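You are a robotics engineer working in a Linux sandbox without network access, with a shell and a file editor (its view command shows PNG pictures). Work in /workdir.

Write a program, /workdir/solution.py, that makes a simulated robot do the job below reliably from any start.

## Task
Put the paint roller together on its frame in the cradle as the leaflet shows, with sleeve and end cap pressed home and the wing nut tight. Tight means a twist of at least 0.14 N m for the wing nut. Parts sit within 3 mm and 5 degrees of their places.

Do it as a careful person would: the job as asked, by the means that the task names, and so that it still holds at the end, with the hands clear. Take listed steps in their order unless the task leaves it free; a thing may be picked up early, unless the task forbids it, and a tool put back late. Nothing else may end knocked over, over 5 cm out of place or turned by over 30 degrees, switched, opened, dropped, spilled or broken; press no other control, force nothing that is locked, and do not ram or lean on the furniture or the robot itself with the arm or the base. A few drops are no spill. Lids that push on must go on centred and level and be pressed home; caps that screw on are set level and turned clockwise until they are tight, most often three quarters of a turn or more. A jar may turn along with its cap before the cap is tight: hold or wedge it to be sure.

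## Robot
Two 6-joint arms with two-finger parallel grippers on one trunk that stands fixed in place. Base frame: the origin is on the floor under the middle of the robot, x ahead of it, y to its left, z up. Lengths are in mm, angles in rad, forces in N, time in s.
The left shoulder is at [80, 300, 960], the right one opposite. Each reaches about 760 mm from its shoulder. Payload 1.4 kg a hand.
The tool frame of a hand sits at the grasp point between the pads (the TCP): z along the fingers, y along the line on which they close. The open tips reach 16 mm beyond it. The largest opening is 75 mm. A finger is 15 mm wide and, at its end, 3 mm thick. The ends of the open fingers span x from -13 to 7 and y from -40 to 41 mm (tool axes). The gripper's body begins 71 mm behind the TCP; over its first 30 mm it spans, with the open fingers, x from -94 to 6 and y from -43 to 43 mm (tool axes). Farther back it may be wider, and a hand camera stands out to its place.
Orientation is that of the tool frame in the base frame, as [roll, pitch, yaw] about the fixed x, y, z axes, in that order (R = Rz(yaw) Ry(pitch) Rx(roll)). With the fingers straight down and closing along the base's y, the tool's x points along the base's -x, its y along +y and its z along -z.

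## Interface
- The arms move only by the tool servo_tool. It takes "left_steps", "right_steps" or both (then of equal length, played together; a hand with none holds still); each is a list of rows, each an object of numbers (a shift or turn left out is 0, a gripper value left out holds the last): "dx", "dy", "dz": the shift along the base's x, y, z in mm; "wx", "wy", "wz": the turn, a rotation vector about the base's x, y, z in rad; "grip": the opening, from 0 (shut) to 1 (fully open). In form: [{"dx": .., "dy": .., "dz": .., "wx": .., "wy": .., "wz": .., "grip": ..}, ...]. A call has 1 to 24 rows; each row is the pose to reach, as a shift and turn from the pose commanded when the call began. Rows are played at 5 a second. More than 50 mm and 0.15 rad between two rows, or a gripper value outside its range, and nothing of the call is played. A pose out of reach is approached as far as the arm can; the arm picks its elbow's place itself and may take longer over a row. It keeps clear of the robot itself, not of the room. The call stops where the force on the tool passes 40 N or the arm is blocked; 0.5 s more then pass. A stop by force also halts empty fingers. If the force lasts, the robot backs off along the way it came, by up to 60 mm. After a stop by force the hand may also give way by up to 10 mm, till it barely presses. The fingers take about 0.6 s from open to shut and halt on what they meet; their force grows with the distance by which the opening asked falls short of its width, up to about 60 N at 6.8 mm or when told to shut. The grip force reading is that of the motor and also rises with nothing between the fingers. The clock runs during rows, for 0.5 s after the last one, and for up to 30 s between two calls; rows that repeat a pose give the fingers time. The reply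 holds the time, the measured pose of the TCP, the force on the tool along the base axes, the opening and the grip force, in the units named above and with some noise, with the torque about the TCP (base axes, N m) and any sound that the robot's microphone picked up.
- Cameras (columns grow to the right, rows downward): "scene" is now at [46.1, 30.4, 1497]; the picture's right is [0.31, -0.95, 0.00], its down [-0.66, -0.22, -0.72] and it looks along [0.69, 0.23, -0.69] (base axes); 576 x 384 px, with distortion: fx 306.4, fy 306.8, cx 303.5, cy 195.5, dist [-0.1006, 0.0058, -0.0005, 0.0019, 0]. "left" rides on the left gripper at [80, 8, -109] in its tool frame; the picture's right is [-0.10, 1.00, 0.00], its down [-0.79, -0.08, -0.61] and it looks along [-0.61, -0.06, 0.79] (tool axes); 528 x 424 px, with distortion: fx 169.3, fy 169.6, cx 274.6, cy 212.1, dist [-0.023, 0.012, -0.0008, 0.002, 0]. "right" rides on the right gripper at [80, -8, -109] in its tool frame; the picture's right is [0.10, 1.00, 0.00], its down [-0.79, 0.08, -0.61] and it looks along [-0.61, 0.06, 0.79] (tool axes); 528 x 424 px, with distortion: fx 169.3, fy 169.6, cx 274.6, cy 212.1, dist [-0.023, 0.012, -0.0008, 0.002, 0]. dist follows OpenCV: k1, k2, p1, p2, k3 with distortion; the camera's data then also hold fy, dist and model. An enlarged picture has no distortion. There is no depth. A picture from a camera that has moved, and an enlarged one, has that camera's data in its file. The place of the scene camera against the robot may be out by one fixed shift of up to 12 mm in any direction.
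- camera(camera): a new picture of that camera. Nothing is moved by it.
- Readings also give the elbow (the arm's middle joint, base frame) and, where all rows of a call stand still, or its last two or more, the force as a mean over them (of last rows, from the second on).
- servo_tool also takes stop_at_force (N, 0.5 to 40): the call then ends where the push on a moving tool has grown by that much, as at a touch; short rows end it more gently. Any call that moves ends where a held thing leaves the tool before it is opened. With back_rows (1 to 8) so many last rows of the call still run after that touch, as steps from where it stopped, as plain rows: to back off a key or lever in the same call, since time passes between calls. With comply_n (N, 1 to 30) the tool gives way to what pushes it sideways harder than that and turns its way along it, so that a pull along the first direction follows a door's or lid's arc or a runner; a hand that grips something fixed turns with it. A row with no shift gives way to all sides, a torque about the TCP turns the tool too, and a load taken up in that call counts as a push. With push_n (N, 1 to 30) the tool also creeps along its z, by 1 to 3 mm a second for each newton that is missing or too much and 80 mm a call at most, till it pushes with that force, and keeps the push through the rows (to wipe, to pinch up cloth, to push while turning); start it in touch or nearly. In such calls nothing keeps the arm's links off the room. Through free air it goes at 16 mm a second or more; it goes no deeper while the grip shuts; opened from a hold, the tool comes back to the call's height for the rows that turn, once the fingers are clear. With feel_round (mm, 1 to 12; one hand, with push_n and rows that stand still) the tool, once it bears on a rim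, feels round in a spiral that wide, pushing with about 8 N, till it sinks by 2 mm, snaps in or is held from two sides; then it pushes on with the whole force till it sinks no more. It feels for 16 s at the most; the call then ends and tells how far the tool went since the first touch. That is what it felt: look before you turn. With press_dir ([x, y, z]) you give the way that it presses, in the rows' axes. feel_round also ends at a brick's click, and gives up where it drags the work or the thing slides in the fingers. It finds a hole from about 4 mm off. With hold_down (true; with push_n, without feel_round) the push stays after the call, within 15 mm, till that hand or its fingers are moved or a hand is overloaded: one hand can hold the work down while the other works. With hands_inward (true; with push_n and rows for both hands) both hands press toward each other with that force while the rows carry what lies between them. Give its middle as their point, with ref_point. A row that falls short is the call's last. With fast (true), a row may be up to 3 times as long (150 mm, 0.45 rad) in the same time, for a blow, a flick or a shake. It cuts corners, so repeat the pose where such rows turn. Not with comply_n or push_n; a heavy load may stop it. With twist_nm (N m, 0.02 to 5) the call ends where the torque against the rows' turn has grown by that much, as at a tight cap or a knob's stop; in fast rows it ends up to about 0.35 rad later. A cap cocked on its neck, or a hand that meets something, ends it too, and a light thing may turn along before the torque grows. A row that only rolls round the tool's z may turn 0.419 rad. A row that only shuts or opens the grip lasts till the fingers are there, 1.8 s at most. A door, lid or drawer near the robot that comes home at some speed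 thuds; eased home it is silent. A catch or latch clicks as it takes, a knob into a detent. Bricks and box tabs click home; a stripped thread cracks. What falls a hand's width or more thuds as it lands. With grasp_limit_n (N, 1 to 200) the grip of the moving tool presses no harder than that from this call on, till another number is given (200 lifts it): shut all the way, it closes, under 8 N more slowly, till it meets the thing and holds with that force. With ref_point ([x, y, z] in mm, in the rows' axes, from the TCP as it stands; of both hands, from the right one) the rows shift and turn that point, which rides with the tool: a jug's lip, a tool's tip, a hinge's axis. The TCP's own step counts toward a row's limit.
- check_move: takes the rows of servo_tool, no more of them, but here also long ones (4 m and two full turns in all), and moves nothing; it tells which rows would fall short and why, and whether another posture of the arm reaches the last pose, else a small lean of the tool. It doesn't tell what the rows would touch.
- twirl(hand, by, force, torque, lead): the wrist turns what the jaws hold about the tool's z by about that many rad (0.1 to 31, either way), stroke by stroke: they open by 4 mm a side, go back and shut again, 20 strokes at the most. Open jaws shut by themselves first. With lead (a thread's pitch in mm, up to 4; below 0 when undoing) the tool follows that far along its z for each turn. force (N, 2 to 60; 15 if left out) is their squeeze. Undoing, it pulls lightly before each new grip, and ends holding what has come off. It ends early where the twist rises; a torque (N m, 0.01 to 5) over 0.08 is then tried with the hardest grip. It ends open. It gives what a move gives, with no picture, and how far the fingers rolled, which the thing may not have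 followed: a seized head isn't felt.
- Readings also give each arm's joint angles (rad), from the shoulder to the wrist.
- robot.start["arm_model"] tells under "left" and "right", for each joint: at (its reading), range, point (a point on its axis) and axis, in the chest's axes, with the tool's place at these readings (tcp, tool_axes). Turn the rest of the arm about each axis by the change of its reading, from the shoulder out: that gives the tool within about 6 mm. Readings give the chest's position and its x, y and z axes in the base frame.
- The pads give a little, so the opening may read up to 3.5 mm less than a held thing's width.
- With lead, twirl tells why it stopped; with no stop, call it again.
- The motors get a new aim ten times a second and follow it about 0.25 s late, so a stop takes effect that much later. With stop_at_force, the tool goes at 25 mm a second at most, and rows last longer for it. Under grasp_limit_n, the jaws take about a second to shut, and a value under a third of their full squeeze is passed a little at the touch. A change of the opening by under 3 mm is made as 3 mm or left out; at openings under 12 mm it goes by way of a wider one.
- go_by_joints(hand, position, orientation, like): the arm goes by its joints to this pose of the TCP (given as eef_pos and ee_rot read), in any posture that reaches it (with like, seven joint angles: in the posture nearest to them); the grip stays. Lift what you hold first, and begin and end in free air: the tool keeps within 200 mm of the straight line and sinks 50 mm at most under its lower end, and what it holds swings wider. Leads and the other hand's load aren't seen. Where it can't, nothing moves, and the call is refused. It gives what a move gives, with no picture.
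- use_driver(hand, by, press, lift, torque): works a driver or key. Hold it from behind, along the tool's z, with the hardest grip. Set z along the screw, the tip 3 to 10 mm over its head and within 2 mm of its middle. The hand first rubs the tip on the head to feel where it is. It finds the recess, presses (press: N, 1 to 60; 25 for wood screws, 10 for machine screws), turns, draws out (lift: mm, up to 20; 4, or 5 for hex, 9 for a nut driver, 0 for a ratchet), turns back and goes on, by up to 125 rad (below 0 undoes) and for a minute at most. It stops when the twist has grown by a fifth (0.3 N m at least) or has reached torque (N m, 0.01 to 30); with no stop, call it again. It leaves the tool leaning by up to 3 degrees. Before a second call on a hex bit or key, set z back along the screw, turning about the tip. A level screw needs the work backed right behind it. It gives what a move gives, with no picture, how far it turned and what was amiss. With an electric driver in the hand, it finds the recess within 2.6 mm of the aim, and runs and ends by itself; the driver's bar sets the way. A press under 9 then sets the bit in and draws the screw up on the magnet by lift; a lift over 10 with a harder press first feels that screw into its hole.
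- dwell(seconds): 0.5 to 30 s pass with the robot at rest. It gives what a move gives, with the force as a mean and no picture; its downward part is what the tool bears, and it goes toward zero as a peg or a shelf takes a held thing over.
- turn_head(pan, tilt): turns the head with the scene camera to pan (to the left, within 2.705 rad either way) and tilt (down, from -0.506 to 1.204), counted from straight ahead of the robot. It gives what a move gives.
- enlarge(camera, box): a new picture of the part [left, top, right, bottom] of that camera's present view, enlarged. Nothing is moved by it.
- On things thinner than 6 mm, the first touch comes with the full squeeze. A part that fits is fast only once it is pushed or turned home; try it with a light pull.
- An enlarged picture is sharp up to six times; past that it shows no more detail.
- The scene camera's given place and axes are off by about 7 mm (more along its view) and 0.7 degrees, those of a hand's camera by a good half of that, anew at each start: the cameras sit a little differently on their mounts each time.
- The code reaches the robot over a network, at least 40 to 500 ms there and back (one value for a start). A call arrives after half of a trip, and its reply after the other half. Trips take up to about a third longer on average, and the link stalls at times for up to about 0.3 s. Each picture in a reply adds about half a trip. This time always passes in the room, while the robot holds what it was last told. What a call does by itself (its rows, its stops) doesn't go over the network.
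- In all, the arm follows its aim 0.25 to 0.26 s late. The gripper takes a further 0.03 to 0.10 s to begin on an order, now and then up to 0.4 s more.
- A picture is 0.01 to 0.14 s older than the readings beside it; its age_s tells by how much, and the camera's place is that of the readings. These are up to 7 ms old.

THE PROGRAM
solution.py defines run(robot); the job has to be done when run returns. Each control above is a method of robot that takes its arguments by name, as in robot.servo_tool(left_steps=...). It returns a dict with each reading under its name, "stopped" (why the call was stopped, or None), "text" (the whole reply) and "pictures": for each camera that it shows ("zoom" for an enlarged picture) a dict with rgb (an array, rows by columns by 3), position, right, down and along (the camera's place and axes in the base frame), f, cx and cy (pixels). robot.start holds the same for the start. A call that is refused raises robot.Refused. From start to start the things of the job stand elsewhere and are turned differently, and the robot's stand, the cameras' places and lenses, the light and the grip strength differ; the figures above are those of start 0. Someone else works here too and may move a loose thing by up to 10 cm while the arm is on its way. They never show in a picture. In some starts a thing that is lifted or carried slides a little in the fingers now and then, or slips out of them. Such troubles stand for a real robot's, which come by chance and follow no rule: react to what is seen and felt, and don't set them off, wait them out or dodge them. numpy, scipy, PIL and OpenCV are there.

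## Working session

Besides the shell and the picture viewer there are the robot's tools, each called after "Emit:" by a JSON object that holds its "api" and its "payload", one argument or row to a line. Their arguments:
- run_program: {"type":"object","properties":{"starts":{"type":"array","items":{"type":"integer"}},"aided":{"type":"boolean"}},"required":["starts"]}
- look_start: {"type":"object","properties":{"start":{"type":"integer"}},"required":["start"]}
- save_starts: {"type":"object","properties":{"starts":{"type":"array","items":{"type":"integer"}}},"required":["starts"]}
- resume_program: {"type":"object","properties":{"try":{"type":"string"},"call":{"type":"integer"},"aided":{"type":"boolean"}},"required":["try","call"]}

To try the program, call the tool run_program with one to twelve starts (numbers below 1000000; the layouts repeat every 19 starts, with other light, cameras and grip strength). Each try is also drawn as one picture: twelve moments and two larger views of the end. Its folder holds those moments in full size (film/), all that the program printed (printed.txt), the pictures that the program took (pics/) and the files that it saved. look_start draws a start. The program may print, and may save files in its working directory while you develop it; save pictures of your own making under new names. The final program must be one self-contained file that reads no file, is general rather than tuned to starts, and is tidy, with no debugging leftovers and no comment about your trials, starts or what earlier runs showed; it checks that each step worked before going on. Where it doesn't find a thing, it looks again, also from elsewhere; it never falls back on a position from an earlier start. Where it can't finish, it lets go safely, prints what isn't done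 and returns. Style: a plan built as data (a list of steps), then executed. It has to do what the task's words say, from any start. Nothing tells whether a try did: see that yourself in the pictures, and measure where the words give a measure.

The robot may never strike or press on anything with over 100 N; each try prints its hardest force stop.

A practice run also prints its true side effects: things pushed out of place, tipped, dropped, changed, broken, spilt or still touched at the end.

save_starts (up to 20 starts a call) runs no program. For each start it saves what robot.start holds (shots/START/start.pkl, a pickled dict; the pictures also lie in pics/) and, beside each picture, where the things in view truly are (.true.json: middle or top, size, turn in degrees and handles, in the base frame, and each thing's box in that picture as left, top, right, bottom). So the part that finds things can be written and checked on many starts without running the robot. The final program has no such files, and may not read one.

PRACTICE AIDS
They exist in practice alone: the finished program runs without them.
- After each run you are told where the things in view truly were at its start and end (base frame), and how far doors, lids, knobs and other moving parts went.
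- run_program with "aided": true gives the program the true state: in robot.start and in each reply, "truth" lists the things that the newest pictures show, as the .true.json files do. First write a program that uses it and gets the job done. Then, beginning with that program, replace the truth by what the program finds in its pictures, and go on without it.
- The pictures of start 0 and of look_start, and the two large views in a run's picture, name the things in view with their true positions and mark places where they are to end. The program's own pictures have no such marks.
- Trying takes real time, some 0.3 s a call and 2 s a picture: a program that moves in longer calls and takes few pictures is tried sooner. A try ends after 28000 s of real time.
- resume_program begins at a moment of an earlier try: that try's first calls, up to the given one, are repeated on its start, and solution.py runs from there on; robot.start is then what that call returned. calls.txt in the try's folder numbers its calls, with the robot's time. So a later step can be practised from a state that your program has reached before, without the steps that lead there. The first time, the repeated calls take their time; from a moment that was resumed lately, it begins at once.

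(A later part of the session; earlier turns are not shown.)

View /workdir/v/m1.png

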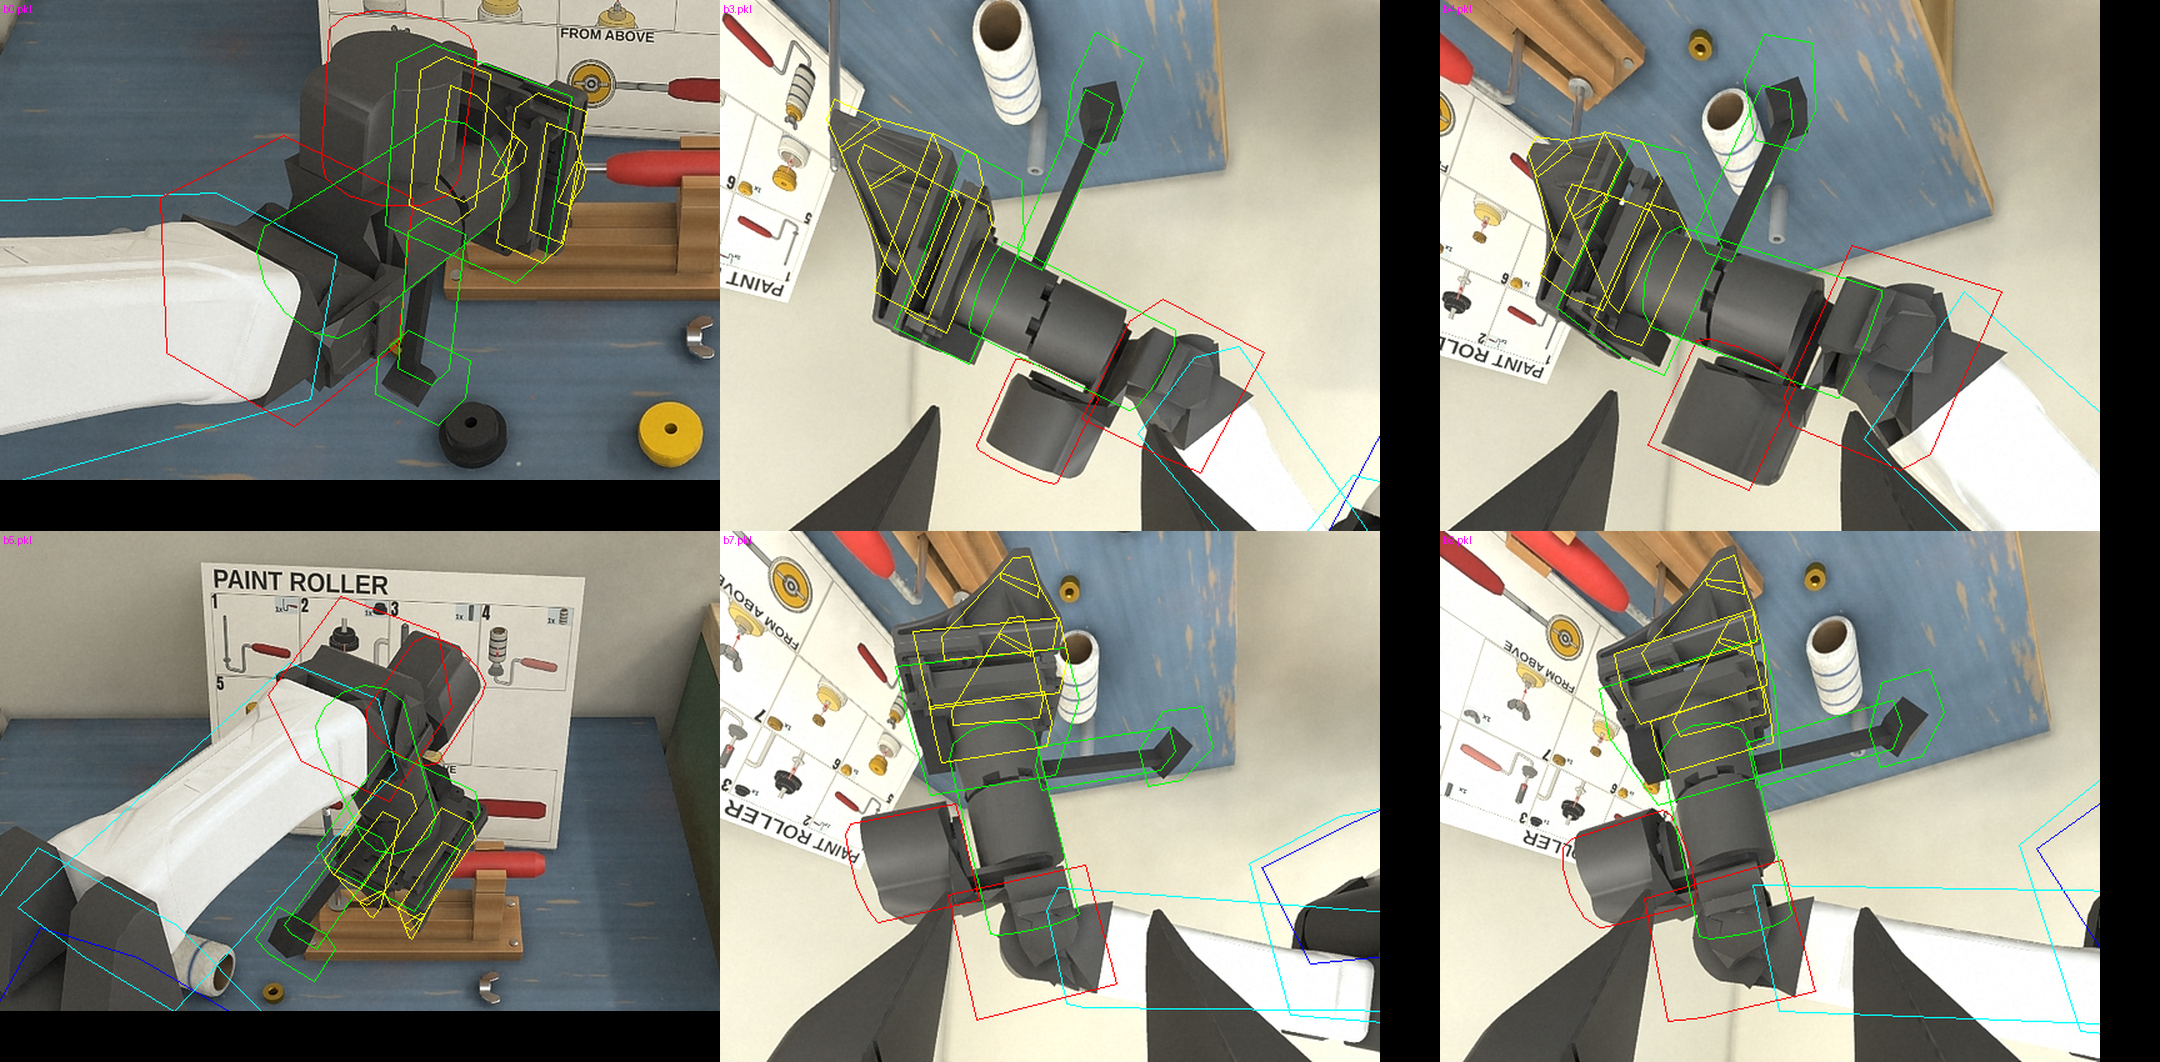

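```bash
cd /workdir && ls src && wc -l src/* && cat src/p1* src/p2*
```

```text
p1_geometry.py
p2_shapes.py
p3_vision.py
p4_arm.py
p5_world.py
p6_survey.py
p7_planning.py
p8_skills.py
p9_job.py
  184 src/p1_geometry.py
  142 src/p2_shapes.py
  166 src/p3_vision.py
  211 src/p4_arm.py
  223 src/p5_world.py
  141 src/p6_survey.py
  289 src/p7_planning.py
  401 src/p8_skills.py
  277 src/p9_job.py
 2034 total
"""Assembles the paint roller on its frame: hub, spacer tube, sleeve, end cap, bush and wing nut.

The arms are soft and their readings are off, so all work goes by sight.  The outlines of known
shapes are fitted in the pictures, and one Kalman filter keeps the poses of the things together
with the errors of the arms and cameras.  Lengths are in mm, angles in rad, poses 4 x 4 matrices.
"""
import contextlib
import functools
import itertools
from dataclasses import dataclass

import cv2
import numpy as np
from scipy.spatial import ConvexHull
from scipy.spatial.transform import Rotation

X, Y, Z = np.eye(3)
DEG = np.pi / 180
HANDS = ("left", "right")


# ------------------------------------------------------------------------------------- geometry

def norm(v):
    return float(np.sqrt(np.sum(np.square(v))))


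def unit(v):
    return v / np.maximum(np.linalg.norm(v, axis=-1, keepdims=True), 1e-12)


def rot(v):
    return cv2.Rodrigues(np.asarray(v, float))[0]


def rotvec(R):
    return Rotation.from_matrix(R).as_rotvec()


def angle(a, b):
    return float(np.arctan2(norm(np.cross(a, b)), np.dot(a, b)))


def wrap(a, period=2 * np.pi):
    return (a + period / 2) % period - period / 2


def swing(a, b):
    """The smallest rotation that takes direction a to direction b."""
    return rot(unit(np.cross(a, b)) * angle(a, b))


def pose(p=(0, 0, 0), R=np.eye(3)):
    T = np.eye(4)
    T[:3, :3], T[:3, 3] = R, p
    return T


def turn(v):
    return pose(R=rot(v))


def nudge(d):
    """The pose of a shift d[:3] and a rotation vector d[3:]."""
    return pose(d[:3], rot(d[3:]))


def offset(A, B):
    """The nudge that takes pose A to pose B, in the axes of A."""
    D = inv(A) @ B
    return np.r_[D[:3, 3], rotvec(D[:3, :3])]


def inv(T):
    return pose(-T[:3, :3].T @ T[:3, 3], T[:3, :3].T)


def adjoint(T):
    """The matrix that turns a nudge in the axes of pose T into a twist in the outer axes."""
    R = T[:3, :3]
    return np.block([[R, np.cross(T[:3, 3], R.T).T], [0 * R, R]])


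def root(cov):
    """A matrix that turns unit noise into noise of this covariance."""
    values, vectors = np.linalg.eigh(cov)
    return vectors * np.sqrt(np.maximum(values, 0))


def apply(T, points):
    return np.asarray(points, float) @ T[:3, :3].T + T[:3, 3]


def lean(heading, tilt, roll=0.0):
    """The tool's axes with the fingers tilted from straight down toward a heading."""
    return rot(Z * heading) @ rot(Y * (np.pi - tilt)) @ rot(Z * roll)


def yaw_of(T):
    """How far a pose is turned about the upright, going by its y axis."""
    return float(np.arctan2(-T[0, 1], T[1, 1]))


def lathe(*profile, sides=48):
    """The corners of a body of revolution about z with a profile of (radius, height)."""
    a = np.arange(sides) * 2 * np.pi / sides
    return np.array([(r * np.cos(t), r * np.sin(t), z) for r, z in profile for t in a])


def box(xs, ys, zs):
    return np.array(list(itertools.product(xs, ys, zs)), float)


class Solid:
    """A union of convex pieces, each given by its corners, with points along their edges.

    Bores are (radius, height, facing) of a round mouth in a face that looks up (1) or down (-1).
    With creases, sharp edges count as outline even where both their faces are in view.
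    """

    def __init__(self, *pieces, bores=(), creases=False, spacing=0.8):
        self.pieces, self.corners = pieces, np.vstack(pieces)
        self.centre = (self.corners.min(0) + self.corners.max(0)) / 2
        self.planes, rows = [], []
        for corners in pieces:
            hull = ConvexHull(corners)
            self.planes.append(np.unique(hull.equations.round(5), axis=0))
            for i, j in itertools.product(range(len(hull.simplices)), range(3)):
                k = hull.neighbors[i, j]
                n1, n2 = hull.equations[i, :3], hull.equations[k, :3]
                if k > i and n1 @ n2 < 0.9999:
                    a, b = corners[np.delete(hull.simplices[i], j)]
                    count = max(1, round(norm(b - a) / spacing))
                    points = a + np.outer((np.arange(count) + 0.5) / count, b - a)
                    rows.append(np.c_[points, np.tile(np.r_[unit(b - a), n1, n2], (count, 1))])
        rows = np.vstack(rows)
        touching = sum((rows[:, :3] @ p[:, :3].T + p[:, 3]).max(1) < 0.02 for p in self.planes)
        rows = [rows[touching < 2]]
        for radius, height, facing in bores:
            points = lathe((radius, height), sides=40)
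            rows.append(np.c_[points, unit(np.cross(Z, points)), np.tile(np.r_[Z, Z] * facing, (40, 1))])
        self.points, self.along, self.side1, self.side2 = np.split(np.vstack(rows), 4, axis=1)
        bend = (self.side1 * self.side2).sum(1)
        self.marked = (bend > 0.99999) | (creases & (bend < 0.3))

    def outline(self, eye):
        """Points of the pieces' outlines as seen from eye, with their directions and outward normals."""
        view = unit(eye - self.points)
        a, b = (view * self.side1).sum(1), (view * self.side2).sum(1)
        keep = (a * b < 0) | (self.marked & (np.minimum(a, b) > 0.2))
        return self.points[keep], self.along[keep], unit((self.side1 + self.side2)[keep])

    def fences(self):
        """A few planes round each piece."""
        facings = np.vstack([lathe((1, 0), sides=16), Z, -Z])
        return [planes if len(planes) < 18 else np.c_[facings, -(corners @ facings.T).max(0)]
                for planes, corners in zip(self.planes, self.pieces)]

    def gap(self, points):
        """How far each point is outside the solid, at least."""
        return np.min([(points @ fence[:, :3].T + fence[:, 3]).max(-1) for fence in self.fences], axis=0)

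    @functools.lru_cache(maxsize=64)
    def dots(self, spacing):
        """Points spread over the surface."""
        found = []
        for corners in self.pieces:
            for triangle in corners[ConvexHull(corners).simplices]:
                n = int(np.linalg.norm(triangle - np.roll(triangle, 1, 0), axis=1).max() / spacing) + 1
                found += [np.array([i, j, n - i - j]) @ triangle / n for i in range(n + 1) for j in range(n + 1 - i)]
        found = np.vstack([self.corners, found])
        return found[np.unique((found / spacing).round(), axis=0, return_index=True)[1]]

    def hides(self, eye, points, margin=0.0):
        """Whether the solid, grown by margin, lies between the eye and each point."""
        hidden = np.zeros(len(points), bool)
        for planes in self.planes:
            start = planes[:, :3] @ eye + planes[:, 3] - margin
            slope = (points - eye) @ planes[:, :3].T
            t = -start / np.where(np.abs(slope) < 1e-9, 1e-9, slope)
            enter = np.where(slope < 0, t, 0).max(1, initial=0)
            hidden |= enter < np.where(slope < 0, 1, t).min(1, initial=1)
        return hidden


# --------------------------------------------------------------------------------------- shapes

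TABLE = 740.0                       # height of the table's top
COLLAR, AXLE_TOP = 52.6, 194.0      # heights over the table
SLEEVE, CAP, NUT = "sleeve", "end cap", "wing nut"
FLIP, LIE = turn(Y * np.pi), turn(Y * np.pi / 2)


@dataclass(frozen=True)
class Hold:
    """A place for the fingers on a part.  Only plain ones, across its axis, serve for mounting it."""

    station: float              # height on the part's axis
    depth: float                # how far that lies behind the fingertips
    width: float                # between the fingers
    side: float = 0             # how far off the axis: on the wall, with one finger in the bore
    roll: float = 0             # how far the fingers' line is turned toward the axis

    @property
    def plain(self):
        return not self.side and not self.roll

    @property
    def point(self):
        """The middle between the pads.  A finger that slants into a bore is centred in it."""
        return np.array([7 if self.side else 0, self.side, self.station])

    @property
    def tilts(self):
        """The angles that the fingers may make with the part's axis."""
        return (np.arange(40, 61, 4) if self.side else np.arange(-148, 149, 4)) * DEG

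    @property
    def opening(self):
        return min(self.width + 22, 75)

    @property
    def entry(self):
        """The way along the part's axis by which the fingers come in."""
        return 24 if self.side else 0


@dataclass
class Part:
    """A part's solid has its origin in the middle of its lower face, and z up as assembled."""

    solid: Solid
    colours: str                # how it may look: "yellow", "dark" or "light"
    seat: float                 # height over the table at which its lower face belongs
    holds: list                 # the best first
    squeeze: float = 25         # N
    reversible: bool = False    # it looks the same either way up
    mouth: float = AXLE_TOP     # height at which it begins to be guided
    snug: float = 0             # how far above its seat it stays till it is pressed or screwed home
    slump: float = 0            # how far its top may sink from level when it lies on its side
    winged: bool = False        # not round

    def __post_init__(self):
        self.height = self.solid.corners[:, 2].max()
        self.radius = self.solid.corners[:, 1].max()
        self.width = self.holds[0].width

    def rests(self):
        """The ways it can rest on the table, upright and lying first: the pose of each, and the period of its yaw."""
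        rests = [(np.eye(4), np.pi if self.winged else 0), (LIE, np.pi if self.reversible else 2 * np.pi)]
        if not self.reversible:
            rests += [(FLIP, rests[0][1]), (LIE @ turn(Y * self.slump), 2 * np.pi)]
        if self.winged:
            rests += [(LIE @ turn(Z * roll), 2 * np.pi) for roll in (-0.37, 0.37)]
        middle = pose(-Z * self.height / 2)
        return [(pose(-Z * apply(T @ middle, self.solid.corners)[:, 2].min()) @ T @ middle, period)
                for T, period in rests]


def wing(side):
    outline = [(7, 0.9), (13.1, 2.25), (19.7, 11.55), (19.1, 18.6), (17.4, 20.1), (13, 20.9), (10.6, 19.1), (7, 10)]
    return np.array([(x, side * r, z) for r, z in outline for x in (-1.6, 1.6)])


PARTS = {
    "hub": Part(Solid(lathe((24.6, 0), (25, 0.4), (25, 9.6), (24.6, 10)), lathe((18.8, 9), (18.8, 21), (17.3, 24)),
                      bores=[(4.6, 24, 1)]),
                "dark", COLLAR, [Hold(19.5, 5, 37.6), Hold(3, 5, 50)], slump=28 * DEG),
    "spacer tube": Part(Solid(lathe((10.7, 0), (11, 0.3), (11, 71.2), (10.7, 71.5))),
                        "light", COLLAR + 24, [Hold(52, 8, 22), Hold(40, 8, 22), Hold(62, 6, 22)], reversible=True),
    SLEEVE: Part(Solid(lathe((24.7, 0), (26, 1.5), (28.2, 5), (28.2, 95), (26, 98.5), (24.7, 100)),
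                       bores=[(20.4, 0, -1), (20.4, 100, 1)]),
                 "light", COLLAR + 10, [Hold(station, 13, 56) for station in (60, 74, 46, 32)]
                 + [Hold(92, 6, 14, side) for side in (-21, 21)],
                 squeeze=15, reversible=True, mouth=COLLAR + 24, snug=12),
    CAP: Part(Solid(lathe((17.25, 0), (18.75, 3), (18.75, 15)), lathe((22.7, 14), (23, 14.3), (23, 24.6), (21.6, 26)),
                    bores=[(4.6, 26, 1)]),
              "yellow", COLLAR + 96, [Hold(24, 5, 46), Hold(4, 5, 37.5)], snug=12, slump=-21 * DEG),
    "bush": Part(Solid(lathe((10.5, 0), (11, 0.5), (11, 8.5), (10.5, 9)), spacing=0.5),
                 "yellow", COLLAR + 122, [Hold(10, 5, 22), Hold(4.5, 5, 22)], reversible=True),
    NUT: Part(Solid(lathe((8.9, 0), (8.9, 10.6)), wing(1), wing(-1), bores=[(5.3, 0, -1), (5.3, 10.6, 1)],
                    creases=True, spacing=0.5),
              "light or dark", COLLAR + 132.7, [Hold(station, 5, 40) for station in (14.5, 11.5, 8.5)]
              + [Hold(8, 4, 14, roll=roll) for roll in (-np.pi / 2, np.pi / 2)],
              snug=7.5, slump=35 * DEG, winged=True),
}

SHANK = pose(Z * 113.3, rot(X * np.pi / 2))
HANDLE = apply(SHANK, lathe((8, 91), (13, 110), (13, 205), (8, 217), sides=24))
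BEND = apply(SHANK, lathe((4, 60), (4, 92), sides=16))
SOLIDS = {name: part.solid for name, part in PARTS.items()} | {
    "cradle": Solid(box((-39.7, 39.7), (-201, 40.5), (0, 16)), box((-22, 22), (-144.5, 20), (15, 49)),
                    box((-25.5, 25.5), (-174.6, -144.5), (15, 121)), HANDLE, BEND,
                    lathe((4, 45), (4, 105), sides=16) - Y * 57.4, creases=True, spacing=1.5),
    "axle": Solid(lathe((11, 49), (11, COLLAR)), lathe((4, 50), (4, 185), sides=32),
                  lathe((3.75, 184), (3.75, 192.5), (3, AXLE_TOP), sides=32)),
    "leaflet": Solid(apply(turn(Y * 30 * DEG), box((0, 3), (-210, 210), (0, 306))), spacing=3),
}


@functools.cache
def assembly(*names):
    """The axle with some parts on their seats, as one solid."""
    return Solid(*SOLIDS["axle"].pieces, *[piece + Z * PARTS[name].seat for name in names for piece in SOLIDS[name].pieces])


@functools.lru_cache(maxsize=64)
def gripper(width):
    """The fingers at an opening, in tool axes."""
    tip = [(x, y, 16) for x in (6.3, -5) for y in (0, 2.8)]
    kink = [(6.3, 0, -11.1), (6.3, 7.6, -11.1), (-15.8, 0, 4), (-15.8, 4.3, 4)]
    heel = [(6.3, 2.9, -50), (6.3, 23.7, -50), (-64.4, 2.9, -50), (-64.4, 19.9, -50)]
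    carriage = box((-80, 6.3), (-5, 25), (-75, -50.5))
    return Solid(*[(np.array(piece) + Y * width / 2) * [1, side, 1]
                   for piece in (tip + kink, kink + heel, carriage) for side in (1, -1)])


BLIND = Solid(box((-94, 8), (-66, 66), (-105, -46)), spacing=50)    # the fingers' slide, at any opening
PALM = Solid(box((-94, 7), (-43, 43), (-101, -68)), lathe((31, -222), (31, -100), sides=12) - X * 44,
             box((-15, 80), (-12, 12), (-126, -108)), box((72, 101), (-22, 22), (-132, -102)), spacing=50)
WRIST = Solid(box((-50, 32), (-36, 36), (-32, 40)), apply(pose(Z * 74, LIE[:3, :3]), lathe((32, -99), (32, -34), sides=12)),
              spacing=50)
LIMBS = {1: Solid(box((-45, 45), (-45, 45), (60, 305)), spacing=50),
         2: Solid(box((-90, 40), (-45, 45), (-40, 60)), np.vstack([box((-90, -25), (-32, 32), [30]), box((-40, 32), (-32, 32), [240])]),
                  spacing=50), 3: WRIST, 6: PALM}
```

```bash
cd /workdir && cat src/p3* src/p4*
```

```text
# --------------------------------------------------------------------------------------- vision

class Picture:
    """A picture with its lens.  Camera axes: x to the right, y down, z along the view."""

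    BLURS = (5, 2.5, 1.2)

    def __init__(self, camera, data):
        self.camera, self.rgb = camera, data["rgb"]
        self.size = np.array(self.rgb.shape[1::-1])
        self.reported = pose(data["position"], rot(rotvec(np.c_[data["right"], data["down"], data["along"]])))
        self.f = np.array([data["f"], data.get("fy", data["f"])])
        self.c = np.array([data["cx"], data["cy"]])
        self.dist = np.array(data.get("dist", np.zeros(5)), float)
        self.smooth = cv2.GaussianBlur(self.rgb.astype(np.float32), (0, 0), 0.8)
        self.faint = 1.5 + 1.5 * np.median(np.linalg.norm(np.diff(self.smooth[::4], axis=1), axis=2))

    def project(self, points):
        depth = np.maximum(points[..., 2], 0.3 * np.linalg.norm(points, axis=-1))
        x, y = points[..., 0] / depth, points[..., 1] / depth
        k1, k2, p1, p2, _ = self.dist
        r2 = np.minimum(x * x + y * y, 4.5)
        gain = 1 + k1 * r2 + k2 * r2 * r2
        u = x * gain + 2 * p1 * x * y + p2 * (r2 + 2 * x * x)
        v = y * gain + 2 * p2 * x * y + p1 * (r2 + 2 * y * y)
        return np.stack([u, v], -1) * self.f + self.c

    def contains(self, pixels, margin=0):
        return np.all((pixels >= margin) & (pixels <= self.size - 1 - margin), axis=-1)

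    def colours(self, pixels):
        pixels = pixels.astype(np.float32)
        return cv2.remap(self.smooth, pixels[..., 0], pixels[..., 1], cv2.INTER_LINEAR,
                         borderMode=cv2.BORDER_REPLICATE)

    def strength(self, contrast):
        """How surely a change of colour per pixel is an edge, from 0 to 1."""
        return contrast ** 2 / (contrast ** 2 + self.faint ** 2)

    def edge_maps(self):
        """For each blur and each of eight directions of the normal, how near an edge each pixel is."""
        down, right = np.gradient(self.smooth, axis=(0, 1))
        maps = {blur: [] for blur in self.BLURS}
        for a in np.arange(8) * np.pi / 8:
            c, s = float(np.cos(a)), float(np.sin(a))
            across, along = [np.linalg.norm(right * u + down * v, axis=2) for u, v in ((c, s), (-s, c))]
            sides = [cv2.warpAffine(across, np.array([[1, 0, k * c], [0, 1, k * s]]), tuple(self.size)) for k in (-1, 1)]
            edges = self.strength(np.maximum(across - 2 * along, 0)) * (across >= np.maximum(*sides))
            clutter = cv2.blur(edges, (41, 41))
            for blur in self.BLURS:
                near = 2.5 * blur * cv2.GaussianBlur(edges, (0, 0), blur)
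                maps[blur].append(np.minimum(near, 1) - 0.6 * np.minimum(2.5 * blur * clutter, 1))
        return {blur: np.array(layers) for blur, layers in maps.items()}


class Outline:
    """The outline that a solid at pose T (camera axes) shows in a picture, past other solids."""

    def __init__(self, picture, solid, T, others, most=250):
        self.picture, self.T = picture, T
        points, along, out = solid.outline(inv(T)[:3, 3])
        pixels = picture.project(apply(T, points))
        keep = np.flatnonzero(picture.contains(pixels, 4) & (apply(T, points)[:, 2] > 20))
        keep = keep[np.unique((pixels[keep] // 3) @ [1, 4096], return_index=True)[1]]
        keep = np.random.default_rng(0).permutation(keep)[:2 * most]
        keep = keep[~solid.hides(inv(T)[:3, 3], points[keep] + 0.1 * out[keep])]
        for other, place, margin in others:
            back = inv(place)
            keep = keep[~other.hides(back[:3, 3], apply(back @ T, points[keep]), margin)]
        keep = keep[:most]
        self.points, self.pixels = points[keep], pixels[keep]
        self.normals = unit(self.flow(along[keep]))[:, ::-1] * [1, -1]
        self.normals[(self.normals * self.flow(out[keep])).sum(1) < 0] *= -1

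    def __len__(self):
        return len(self.points)

    def flow(self, shift):
        """How the pixels move as the points move by a multiple of shift."""
        return (self.picture.project(apply(self.T, self.points + 1e-4 * shift)) - self.pixels) * 1e4

    def flows(self):
        """How the pixels move for each of the six nudges of the solid."""
        return np.stack([self.flow(a) for a in np.eye(3)] + [self.flow(np.cross(a, self.points)) for a in np.eye(3)], 2)

    def profiles(self, steps):
        """The colours across the outline, at these steps along the normals."""
        lines = self.pixels[:, None] + steps[:, None] * self.normals[:, None]
        tangent = (self.normals[:, ::-1] * [1, -1])[:, None]
        return sum(self.picture.colours(lines + k * tangent) for k in (-1.2, 0, 1.2)) / 3

    def edges(self, reach):
        """For each point, the distance to the likeliest edge within reach and that edge's strength."""
        steps = np.arange(-np.ceil(reach) - 2, np.ceil(reach) + 2.1, 0.5)
        colours = self.profiles(steps)
        contrast = np.linalg.norm(colours[:, 2:] - colours[:, :-2], axis=2)
        a, b, c = contrast[:, :-2], contrast[:, 1:-1], contrast[:, 2:]
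        steps = steps[2:-2]
        merit = np.where((b >= a) & (b > c), b / (b + 15), 0) * np.exp(-(steps / reach) ** 2)
        best = (np.arange(len(self)), merit.argmax(1))
        a, b, c = a[best], b[best], c[best]
        fine = np.clip(0.5 * (a - c) / np.minimum(a - 2 * b + c, -1e-6), -0.5, 0.5)
        return steps[best[1]] + 0.5 * fine, self.picture.strength(b) * (merit[best] > 0)

    def search(self, cov, wanted=3):
        """Nudges of this covariance that lay the outline on edges: the best few, each with a score."""
        rng, spread = np.random.default_rng(0), root(cov)
        flows = self.flows() @ spread
        motion = np.einsum("nij,nik->jk", flows, flows) / len(self)
        cells = np.sqrt(np.linalg.det(np.eye(6) + motion / self.picture.BLURS[0] ** 2))
        draws = 1.2 * rng.standard_normal((int(np.clip(150 * cells, 600, 30000)), 6))
        layer = np.round(np.arctan2(self.normals[:, 1], self.normals[:, 0]) / (np.pi / 8)).astype(int) % 8
        for blur in self.picture.BLURS + self.picture.BLURS[-1:]:
            pixels = (draws @ flows.reshape(-1, 6).T).reshape(len(draws), -1, 2) + self.pixels
            u, v = np.clip(pixels + 0.5, 0, self.picture.size - 1).astype(int).T
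            scores = self.picture.edge_maps[blur][layer[:, None], v, u].mean(0) - 0.004 * (draws ** 2).sum(1)
            order = np.argsort(-scores)[:min(300, len(draws) // 15)]
            best, scores = draws[order], scores[order]
            jitter = root(np.linalg.inv(np.eye(6) + motion / (0.5 * blur) ** 2))
            draws = np.vstack([best, np.repeat(best, 14, 0) + rng.standard_normal((14 * len(best), 6)) @ jitter.T])
        found = []
        while len(best) and len(found) < wanted:
            found.append((scores[0], spread @ best[0]))
            apart = np.einsum("ij,jk,ik->i", best - best[0], motion, best - best[0]) > 3 ** 2
            best, scores = best[apart], scores[apart]
        return found


class Fit:
    """A solid's pose refined on a picture's edges, from a first nudge off the expected pose T.

    Its support is the share of the outline that lies on edges.  What the picture tells about a
    nudge of the outline is the matrix `information` with the vector `pull`.
    """

    def __init__(self, picture, solid, T, cov, others, first):
        self.nudge, self.support, self.merit = first, 0.0, -np.inf
        for reach in (5, 4, 3, 2.5, 2, 2):
            self.outline = outline = Outline(picture, solid, T @ nudge(self.nudge), others)
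            if len(outline) < 15:
                return
            middle = outline.points.mean(0)
            blur = np.hypot(0.3, 0.06 * picture.f[0] / norm(apply(outline.T, middle)))
            gaps, strength = outline.edges(reach)
            weights = strength / (1 + (gaps / (blur * reach / 1.5)) ** 2) ** 2 / blur ** 2 * min(1, 50 / len(outline))
            # Two more unknowns take up errors of the solid's size and of where an edge seems to lie.
            size = (outline.flow(outline.points - middle) * outline.normals).sum(1)
            J = np.c_[np.einsum("ni,nij->nj", outline.normals, outline.flows()), 0.002 * size, np.full(len(gaps), 0.3)]
            H, g = J.T @ (J * weights[:, None]) + np.diag([0] * 6 + [1, 1]), J.T @ (weights * gaps)
            share = H[:6, 6:] @ np.linalg.inv(H[6:, 6:])
            self.information = H[:6, :6] - share @ H[6:, :6]
            self.pull = g[:6] - share @ g[6:]
            self.nudge = cov @ np.linalg.solve(np.eye(6) + self.information @ cov, self.pull + self.information @ self.nudge)
        self.support = float(np.mean(strength * np.exp(-(gaps / (3 * blur)) ** 2)))
        self.surprise = self.nudge @ np.linalg.solve(cov + 1e-10 * np.eye(6), self.nudge)
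        self.merit = self.support - 0.004 * self.surprise

    def colour(self):
        """The colour just inside the outline: yellow, or else dark or light against what is round it."""
        inside, outside = np.median(self.outline.profiles(np.array([-3.0, 6.0])), axis=0)
        if inside[0] > 1.8 * inside[2]:
            return "yellow"
        return "dark" if inside.sum() < 0.7 * outside.sum() else "light"


# ----------------------------------------------------------------------------------------- arms

class Trouble(Exception):
    """A step didn't go as it should."""


class Stopped(Trouble):
    """An arm met resistance and didn't follow its aim."""


def hinge(axis, angles, shift=(0, 0, 0)):
    """The poses of a shift followed by turns about the x, y or z axis (0, 1 or 2)."""
    T = np.tile(pose(shift), np.shape(angles) + (1, 1))
    i, j = (axis + 1) % 3, (axis + 2) % 3
    T[..., i, i] = T[..., j, j] = np.cos(angles)
    T[..., j, i], T[..., i, j] = np.sin(angles), -np.sin(angles)
    return T


class Arm:
    """An arm's kinematics and its moves, which allow for the friction of the soft joints.

    The joint angles q are the shoulder's yaw, three pitches from upright, and the wrist's yaw and roll.
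    """

    USED = [0, 1, 3, 4, 5, 6]
    AXES = [2, 1, 1, 1, 0, 2]
    FRICTION = np.array([6, 20, 16, 22, 11, 12]) * 1e-3     # the lead of the aim at which a joint slips
    STIFFNESS = np.array([80, 80, 80, 10, 10, 10]) * 1e3     # N mm per rad of lead
    SHUNNED = np.array([0, 0, 0.15, 0, 0, 0])                # a nearly straight elbow can't be jogged well
    OPENING = 75.0

    def __init__(self, robot, hand):
        self.robot, self.hand = robot, hand
        model = robot.start["arm_model"][hand]
        chest = pose(robot.start["chest position"], np.array(robot.start["chest axes"]).T)
        points = apply(chest, model["point"])[self.USED]
        axes = unit(np.array(model["axis"])[self.USED] @ chest[:3, :3].T)
        tool = chest @ pose(model["tcp"], rot(rotvec(np.array(model["tool_axes"]).T)))
        wrist = points[5] + axes[5] * ((points[4] - points[5]) @ axes[5])
        self.base = np.r_[points[0, :2], points[1, 2]]
        self.lengths = np.linalg.norm(np.diff([self.base, *points[1:4], wrist], axis=0), axis=1)
        self.tail = -apply(inv(tool), wrist)
        q = self.solve(tool)
        self.sign = np.sign([link[:3, i] @ axis for link, i, axis in zip(self.links(q), self.AXES, axes)])
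        self.zero = q - self.sign * np.array(model["at"])[self.USED]
        self.low, self.high = np.sort(self.zero + self.sign * np.array(model["range"])[self.USED].T, axis=0)
        self.low[2] = max(self.low[2], 0.2)
        self.kick = np.tile(1.3 * self.FRICTION, (2, 1))
        self.q, self.travel, self.heard = q, np.zeros(6), ""
        self.read(robot.start)
        self.aim, self.astray = self.q, True

    def links(self, q):
        """The poses of the six links and of the tool."""
        shifts = [self.base, X * self.lengths[0], *np.outer(self.lengths[1:], Z), 0 * Z]
        frames = [np.eye(4)]
        for i, (axis, shift) in enumerate(zip(self.AXES, shifts)):
            frames.append(frames[-1] @ hinge(axis, q[..., i], shift))
        return frames[1:] + [frames[-1] @ pose(self.tail)]

    def tool(self, q):
        return self.links(q)[-1]

    def solve(self, T):
        """The joint angles for tool poses; NaN where they are beyond the arm's length."""
        offside, upper, fore, short = self.lengths
        wrist = T[..., :3, 3] - T[..., :3, :3] @ self.tail - self.base
        yaw = np.arctan2(wrist[..., 1], wrist[..., 0])
        M = hinge(2, -yaw) @ T
        pitch = np.arctan2(M[..., 0, 2], M[..., 2, 2]) % (2 * np.pi)
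        out = np.hypot(wrist[..., 0], wrist[..., 1]) - offside - short * np.sin(pitch)
        up = wrist[..., 2] - short * np.cos(pitch)
        bend = (out ** 2 + up ** 2 - upper ** 2 - fore ** 2) / (2 * upper * fore)
        elbow = np.arccos(np.where(np.abs(bend) < 1, bend, np.nan))
        shoulder = np.arctan2(out, up) - np.arctan2(fore * np.sin(elbow), upper + fore * np.cos(elbow))
        return np.stack([yaw, shoulder, elbow, pitch - shoulder - elbow,
                         -np.arcsin(np.clip(M[..., 1, 2], -1, 1)), np.arctan2(M[..., 1, 0], M[..., 1, 1])], -1)

    def leeway(self, q):
        """How far the joints are from their nearest limit; negative out of reach."""
        return np.nan_to_num(np.minimum(q - self.low - self.SHUNNED, self.high - q).min(-1), nan=-1)

    def allows(self, q):
        """Whether the joints can take these angles, or very nearly."""
        return np.all((q > self.low - 0.03) & (q < self.high + 0.03), axis=-1)

    def jacobian(self, q, point):
        """The shift of a point of the tool and the tool's turn for each joint, in base axes."""
        *links, tool = self.links(q)
        axes = np.array([link[:3, i] for link, i in zip(links, self.AXES)])
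        levers = apply(tool, point) - np.array([link[:3, 3] for link in links])
        return np.vstack([np.cross(axes, levers).T, axes.T])

    def miss(self, q, goal, point):
        """The shift of a point of the tool, and the tool's turn, that lead from joint angles q to a pose."""
        T = self.tool(q)
        return np.r_[apply(goal, point) - apply(T, point), rotvec(goal[:3, :3] @ T[:3, :3].T)]

    def arrive(self, tool, q, spread):
        """Takes note of the joint angles that best agree with a pose of the tool and with angles of some spread."""
        noise = np.array([0.1] * 3 + [0.0004] * 3)
        J = self.jacobian(q, 0 * Z) / noise[:, None]
        q = q + np.linalg.solve(J.T @ J + np.eye(6) / spread ** 2, J.T @ (self.miss(q, tool, 0 * Z) / noise))
        self.q, self.travel = q, self.travel + np.maximum(np.abs(q - self.q) - 0.0005, 0)

    def read(self, reply):
        axes = Rotation.from_euler("xyz", reply[self.hand + "_ee_rot"]).as_matrix()
        self.readings = np.array(reply[self.hand + "_joint angles"])
        self.arrive(pose(reply[self.hand + "_eef_pos"], axes), self.zero + self.sign * self.readings[self.USED], 0.0005)
        self.width, self.squeeze = reply[self.hand + "_width"], reply[self.hand + "_finger_force"]
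        self.twist = reply[self.hand + "_ft_torque"][2]
        self.heard += str(reply.get("heard") or "")

    def synchronise(self):
        """Commands the present pose outright if the aim isn't known exactly, as after a stop.  For free air only."""
        if self.astray:
            T = self.tool(self.q)
            self.aim, self.astray = self.q, False
            self.read(self.robot.go_by_joints(hand=self.hand, position=T[:3, 3].tolist(), like=self.readings.tolist(),
                                              orientation=Rotation.from_matrix(T[:3, :3]).as_euler("xyz").tolist()))

    def stride(self, path):
        """The length of each step along a path of joint angles, in units of the longest row."""
        T = self.tool(path)
        turned = np.arccos(np.clip(((T[1:, :3, :3] * T[:-1, :3, :3]).sum((1, 2)) - 1) / 2, -1, 1))
        return np.maximum(np.linalg.norm(np.diff(T[:, :3, 3], axis=0), axis=1) / 50, turned / 0.15)

    def play(self, aims, width=None, **options):
        """Sends aims for the joints as rows, with the fingers' opening."""
        aims = np.vstack([self.aim, np.clip(aims, self.low + 0.02, self.high - 0.02)])
        strides = self.stride(aims) / (3 if options.get("fast") else 1)
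        aims = np.vstack([np.linspace(a, b, 2 + int(1.1 * n))[1:] for a, b, n in zip(aims, aims[1:], strides)])
        grip = {} if width is None else {"grip": float(np.clip(width / self.OPENING, 0, 1))}
        for first in range(0, len(aims), 24):
            start, rows = self.tool(self.aim), []
            for self.aim in aims[first:first + 24]:
                T = self.tool(self.aim)
                step = np.r_[T[:3, 3] - start[:3, 3], rotvec(T[:3, :3] @ start[:3, :3].T)]
                rows.append(dict(zip(("dx", "dy", "dz", "wx", "wy", "wz"), step.tolist()), **grip))
            reply = self.robot.servo_tool(**{self.hand + "_steps": rows}, **options)
            self.read(reply)
            amiss = [line for line in reply["text"].splitlines() if "out of reach" in line or "leant on" in line]
            if reply["stopped"] or amiss:
                self.aim, self.astray = self.q, True
                raise Stopped(reply["stopped"] or amiss[0])

    def follow(self, path, pace=0.7, width=None, rest=1):
        """Moves along a path of joint angles, the aims leading by the friction.  Pace 1 is the fastest."""
        if not self.allows(np.array(path)).all():
            raise Trouble(f"a place is out of the {self.hand} arm's reach")
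        path = np.vstack([self.q, path])
        path = np.vstack([path[:1]] + [np.linspace(a, b, 5)[1:] for a, b in zip(path, path[1:])])
        along = np.r_[0, np.cumsum(self.stride(path) + 1e-9)]
        rows = int(np.ceil(1.25 * along[-1] / pace)) + 1
        speeds = np.minimum(np.minimum(np.arange(rows) + 1, rows - np.arange(rows) - 0.5), 2.5)
        marks = np.r_[0, np.cumsum(speeds)] / speeds.sum() * along[-1]
        aims = np.stack([np.interp(marks, along, joint) for joint in path.T], 1)
        steps, lead = np.diff(aims, axis=0), np.zeros(6)
        for aim, step in zip(aims[1:], steps):
            lead = np.clip(lead + 3 * step, -0.75 * self.FRICTION, 0.75 * self.FRICTION)
            aim += lead
        self.play(np.vstack([aims[1:], aims[[-1] * rest]]), width)

    def fingers(self, width, rows=2, **options):
        self.play([self.q] * rows, width, **options)

    def grip(self, squeeze):
        """Shuts the fingers till they hold with a force, or move no more."""
        for _ in range(5):
            before = self.width
            self.fingers(0, rows=6, grasp_limit_n=squeeze)
            if self.squeeze > 0.7 * squeeze or before - self.width < 1:
                break

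    def push(self, force, point):
        """A short, firm push with a point of the tool, each joint led by its share of the force."""
        start = self.q
        lead = force @ self.jacobian(start, point)[:3] / self.STIFFNESS
        lead += np.clip(10 * lead, -0.7 * self.FRICTION, 0.7 * self.FRICTION)
        with contextlib.suppress(Stopped):
            self.play(start + np.outer([0.5, 1, 1, 1, 0.5, 0], lead), fast=True)

    def jog(self, step):
        """Moves the stuck joints by a few mrad with a short kick, and learns how hard a kick each needs."""
        start, way = self.q, (step > 0).astype(int)
        need = self.kick[way, range(6)]
        self.play([start + np.sign(step) * need + 1.5 * step, start + 0.5 * step, start + 0.5 * step])
        short = np.sign(step) * (step - (self.q - start))
        stuck = (step != 0) & (np.abs(self.q - start) < 0.0004)
        need = need + np.clip(0.7 * short, -0.15 * self.FRICTION, 0.2 * self.FRICTION) + 0.1 * self.FRICTION * stuck
        self.kick[way, range(6)] = np.clip(need, 0.4 * self.FRICTION, 3.5 * self.FRICTION)

    def settle(self, goal, point, tolerance, tries):
        """Jogs a point of the tool and its turn toward a pose, within six tolerances.  Tells whether it had to."""
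        coarseness = np.array([2, 1.5, 1.5, 1.25, 0.5, 0.75]) * 1e-3
        for tried in range(tries):
            miss, J = self.miss(self.q, goal, point) / tolerance, self.jacobian(self.q, point) / tolerance[:, None]
            weights, options = np.linalg.norm(J, axis=0), []
            for used in map(np.array, itertools.product((0, 1), repeat=6)):
                step = np.linalg.solve((J * used).T @ (J * used) + np.diag(0.25 * weights) ** 2, (J * used).T @ miss)
                step /= max(1, norm((J @ step * tolerance)[:3]) / 6, np.abs(step).max() / 0.04)
                scatter = weights * used * (coarseness + 0.25 * np.abs(step))
                options.append((norm(miss) ** 2 - norm(np.r_[miss - J @ step, scatter]) ** 2, tuple(step)))
            gain, step = max(options)
            if gain < (0.5 if tried else 1):
                return tried > 0
            self.jog(np.array(step))
        return True
```

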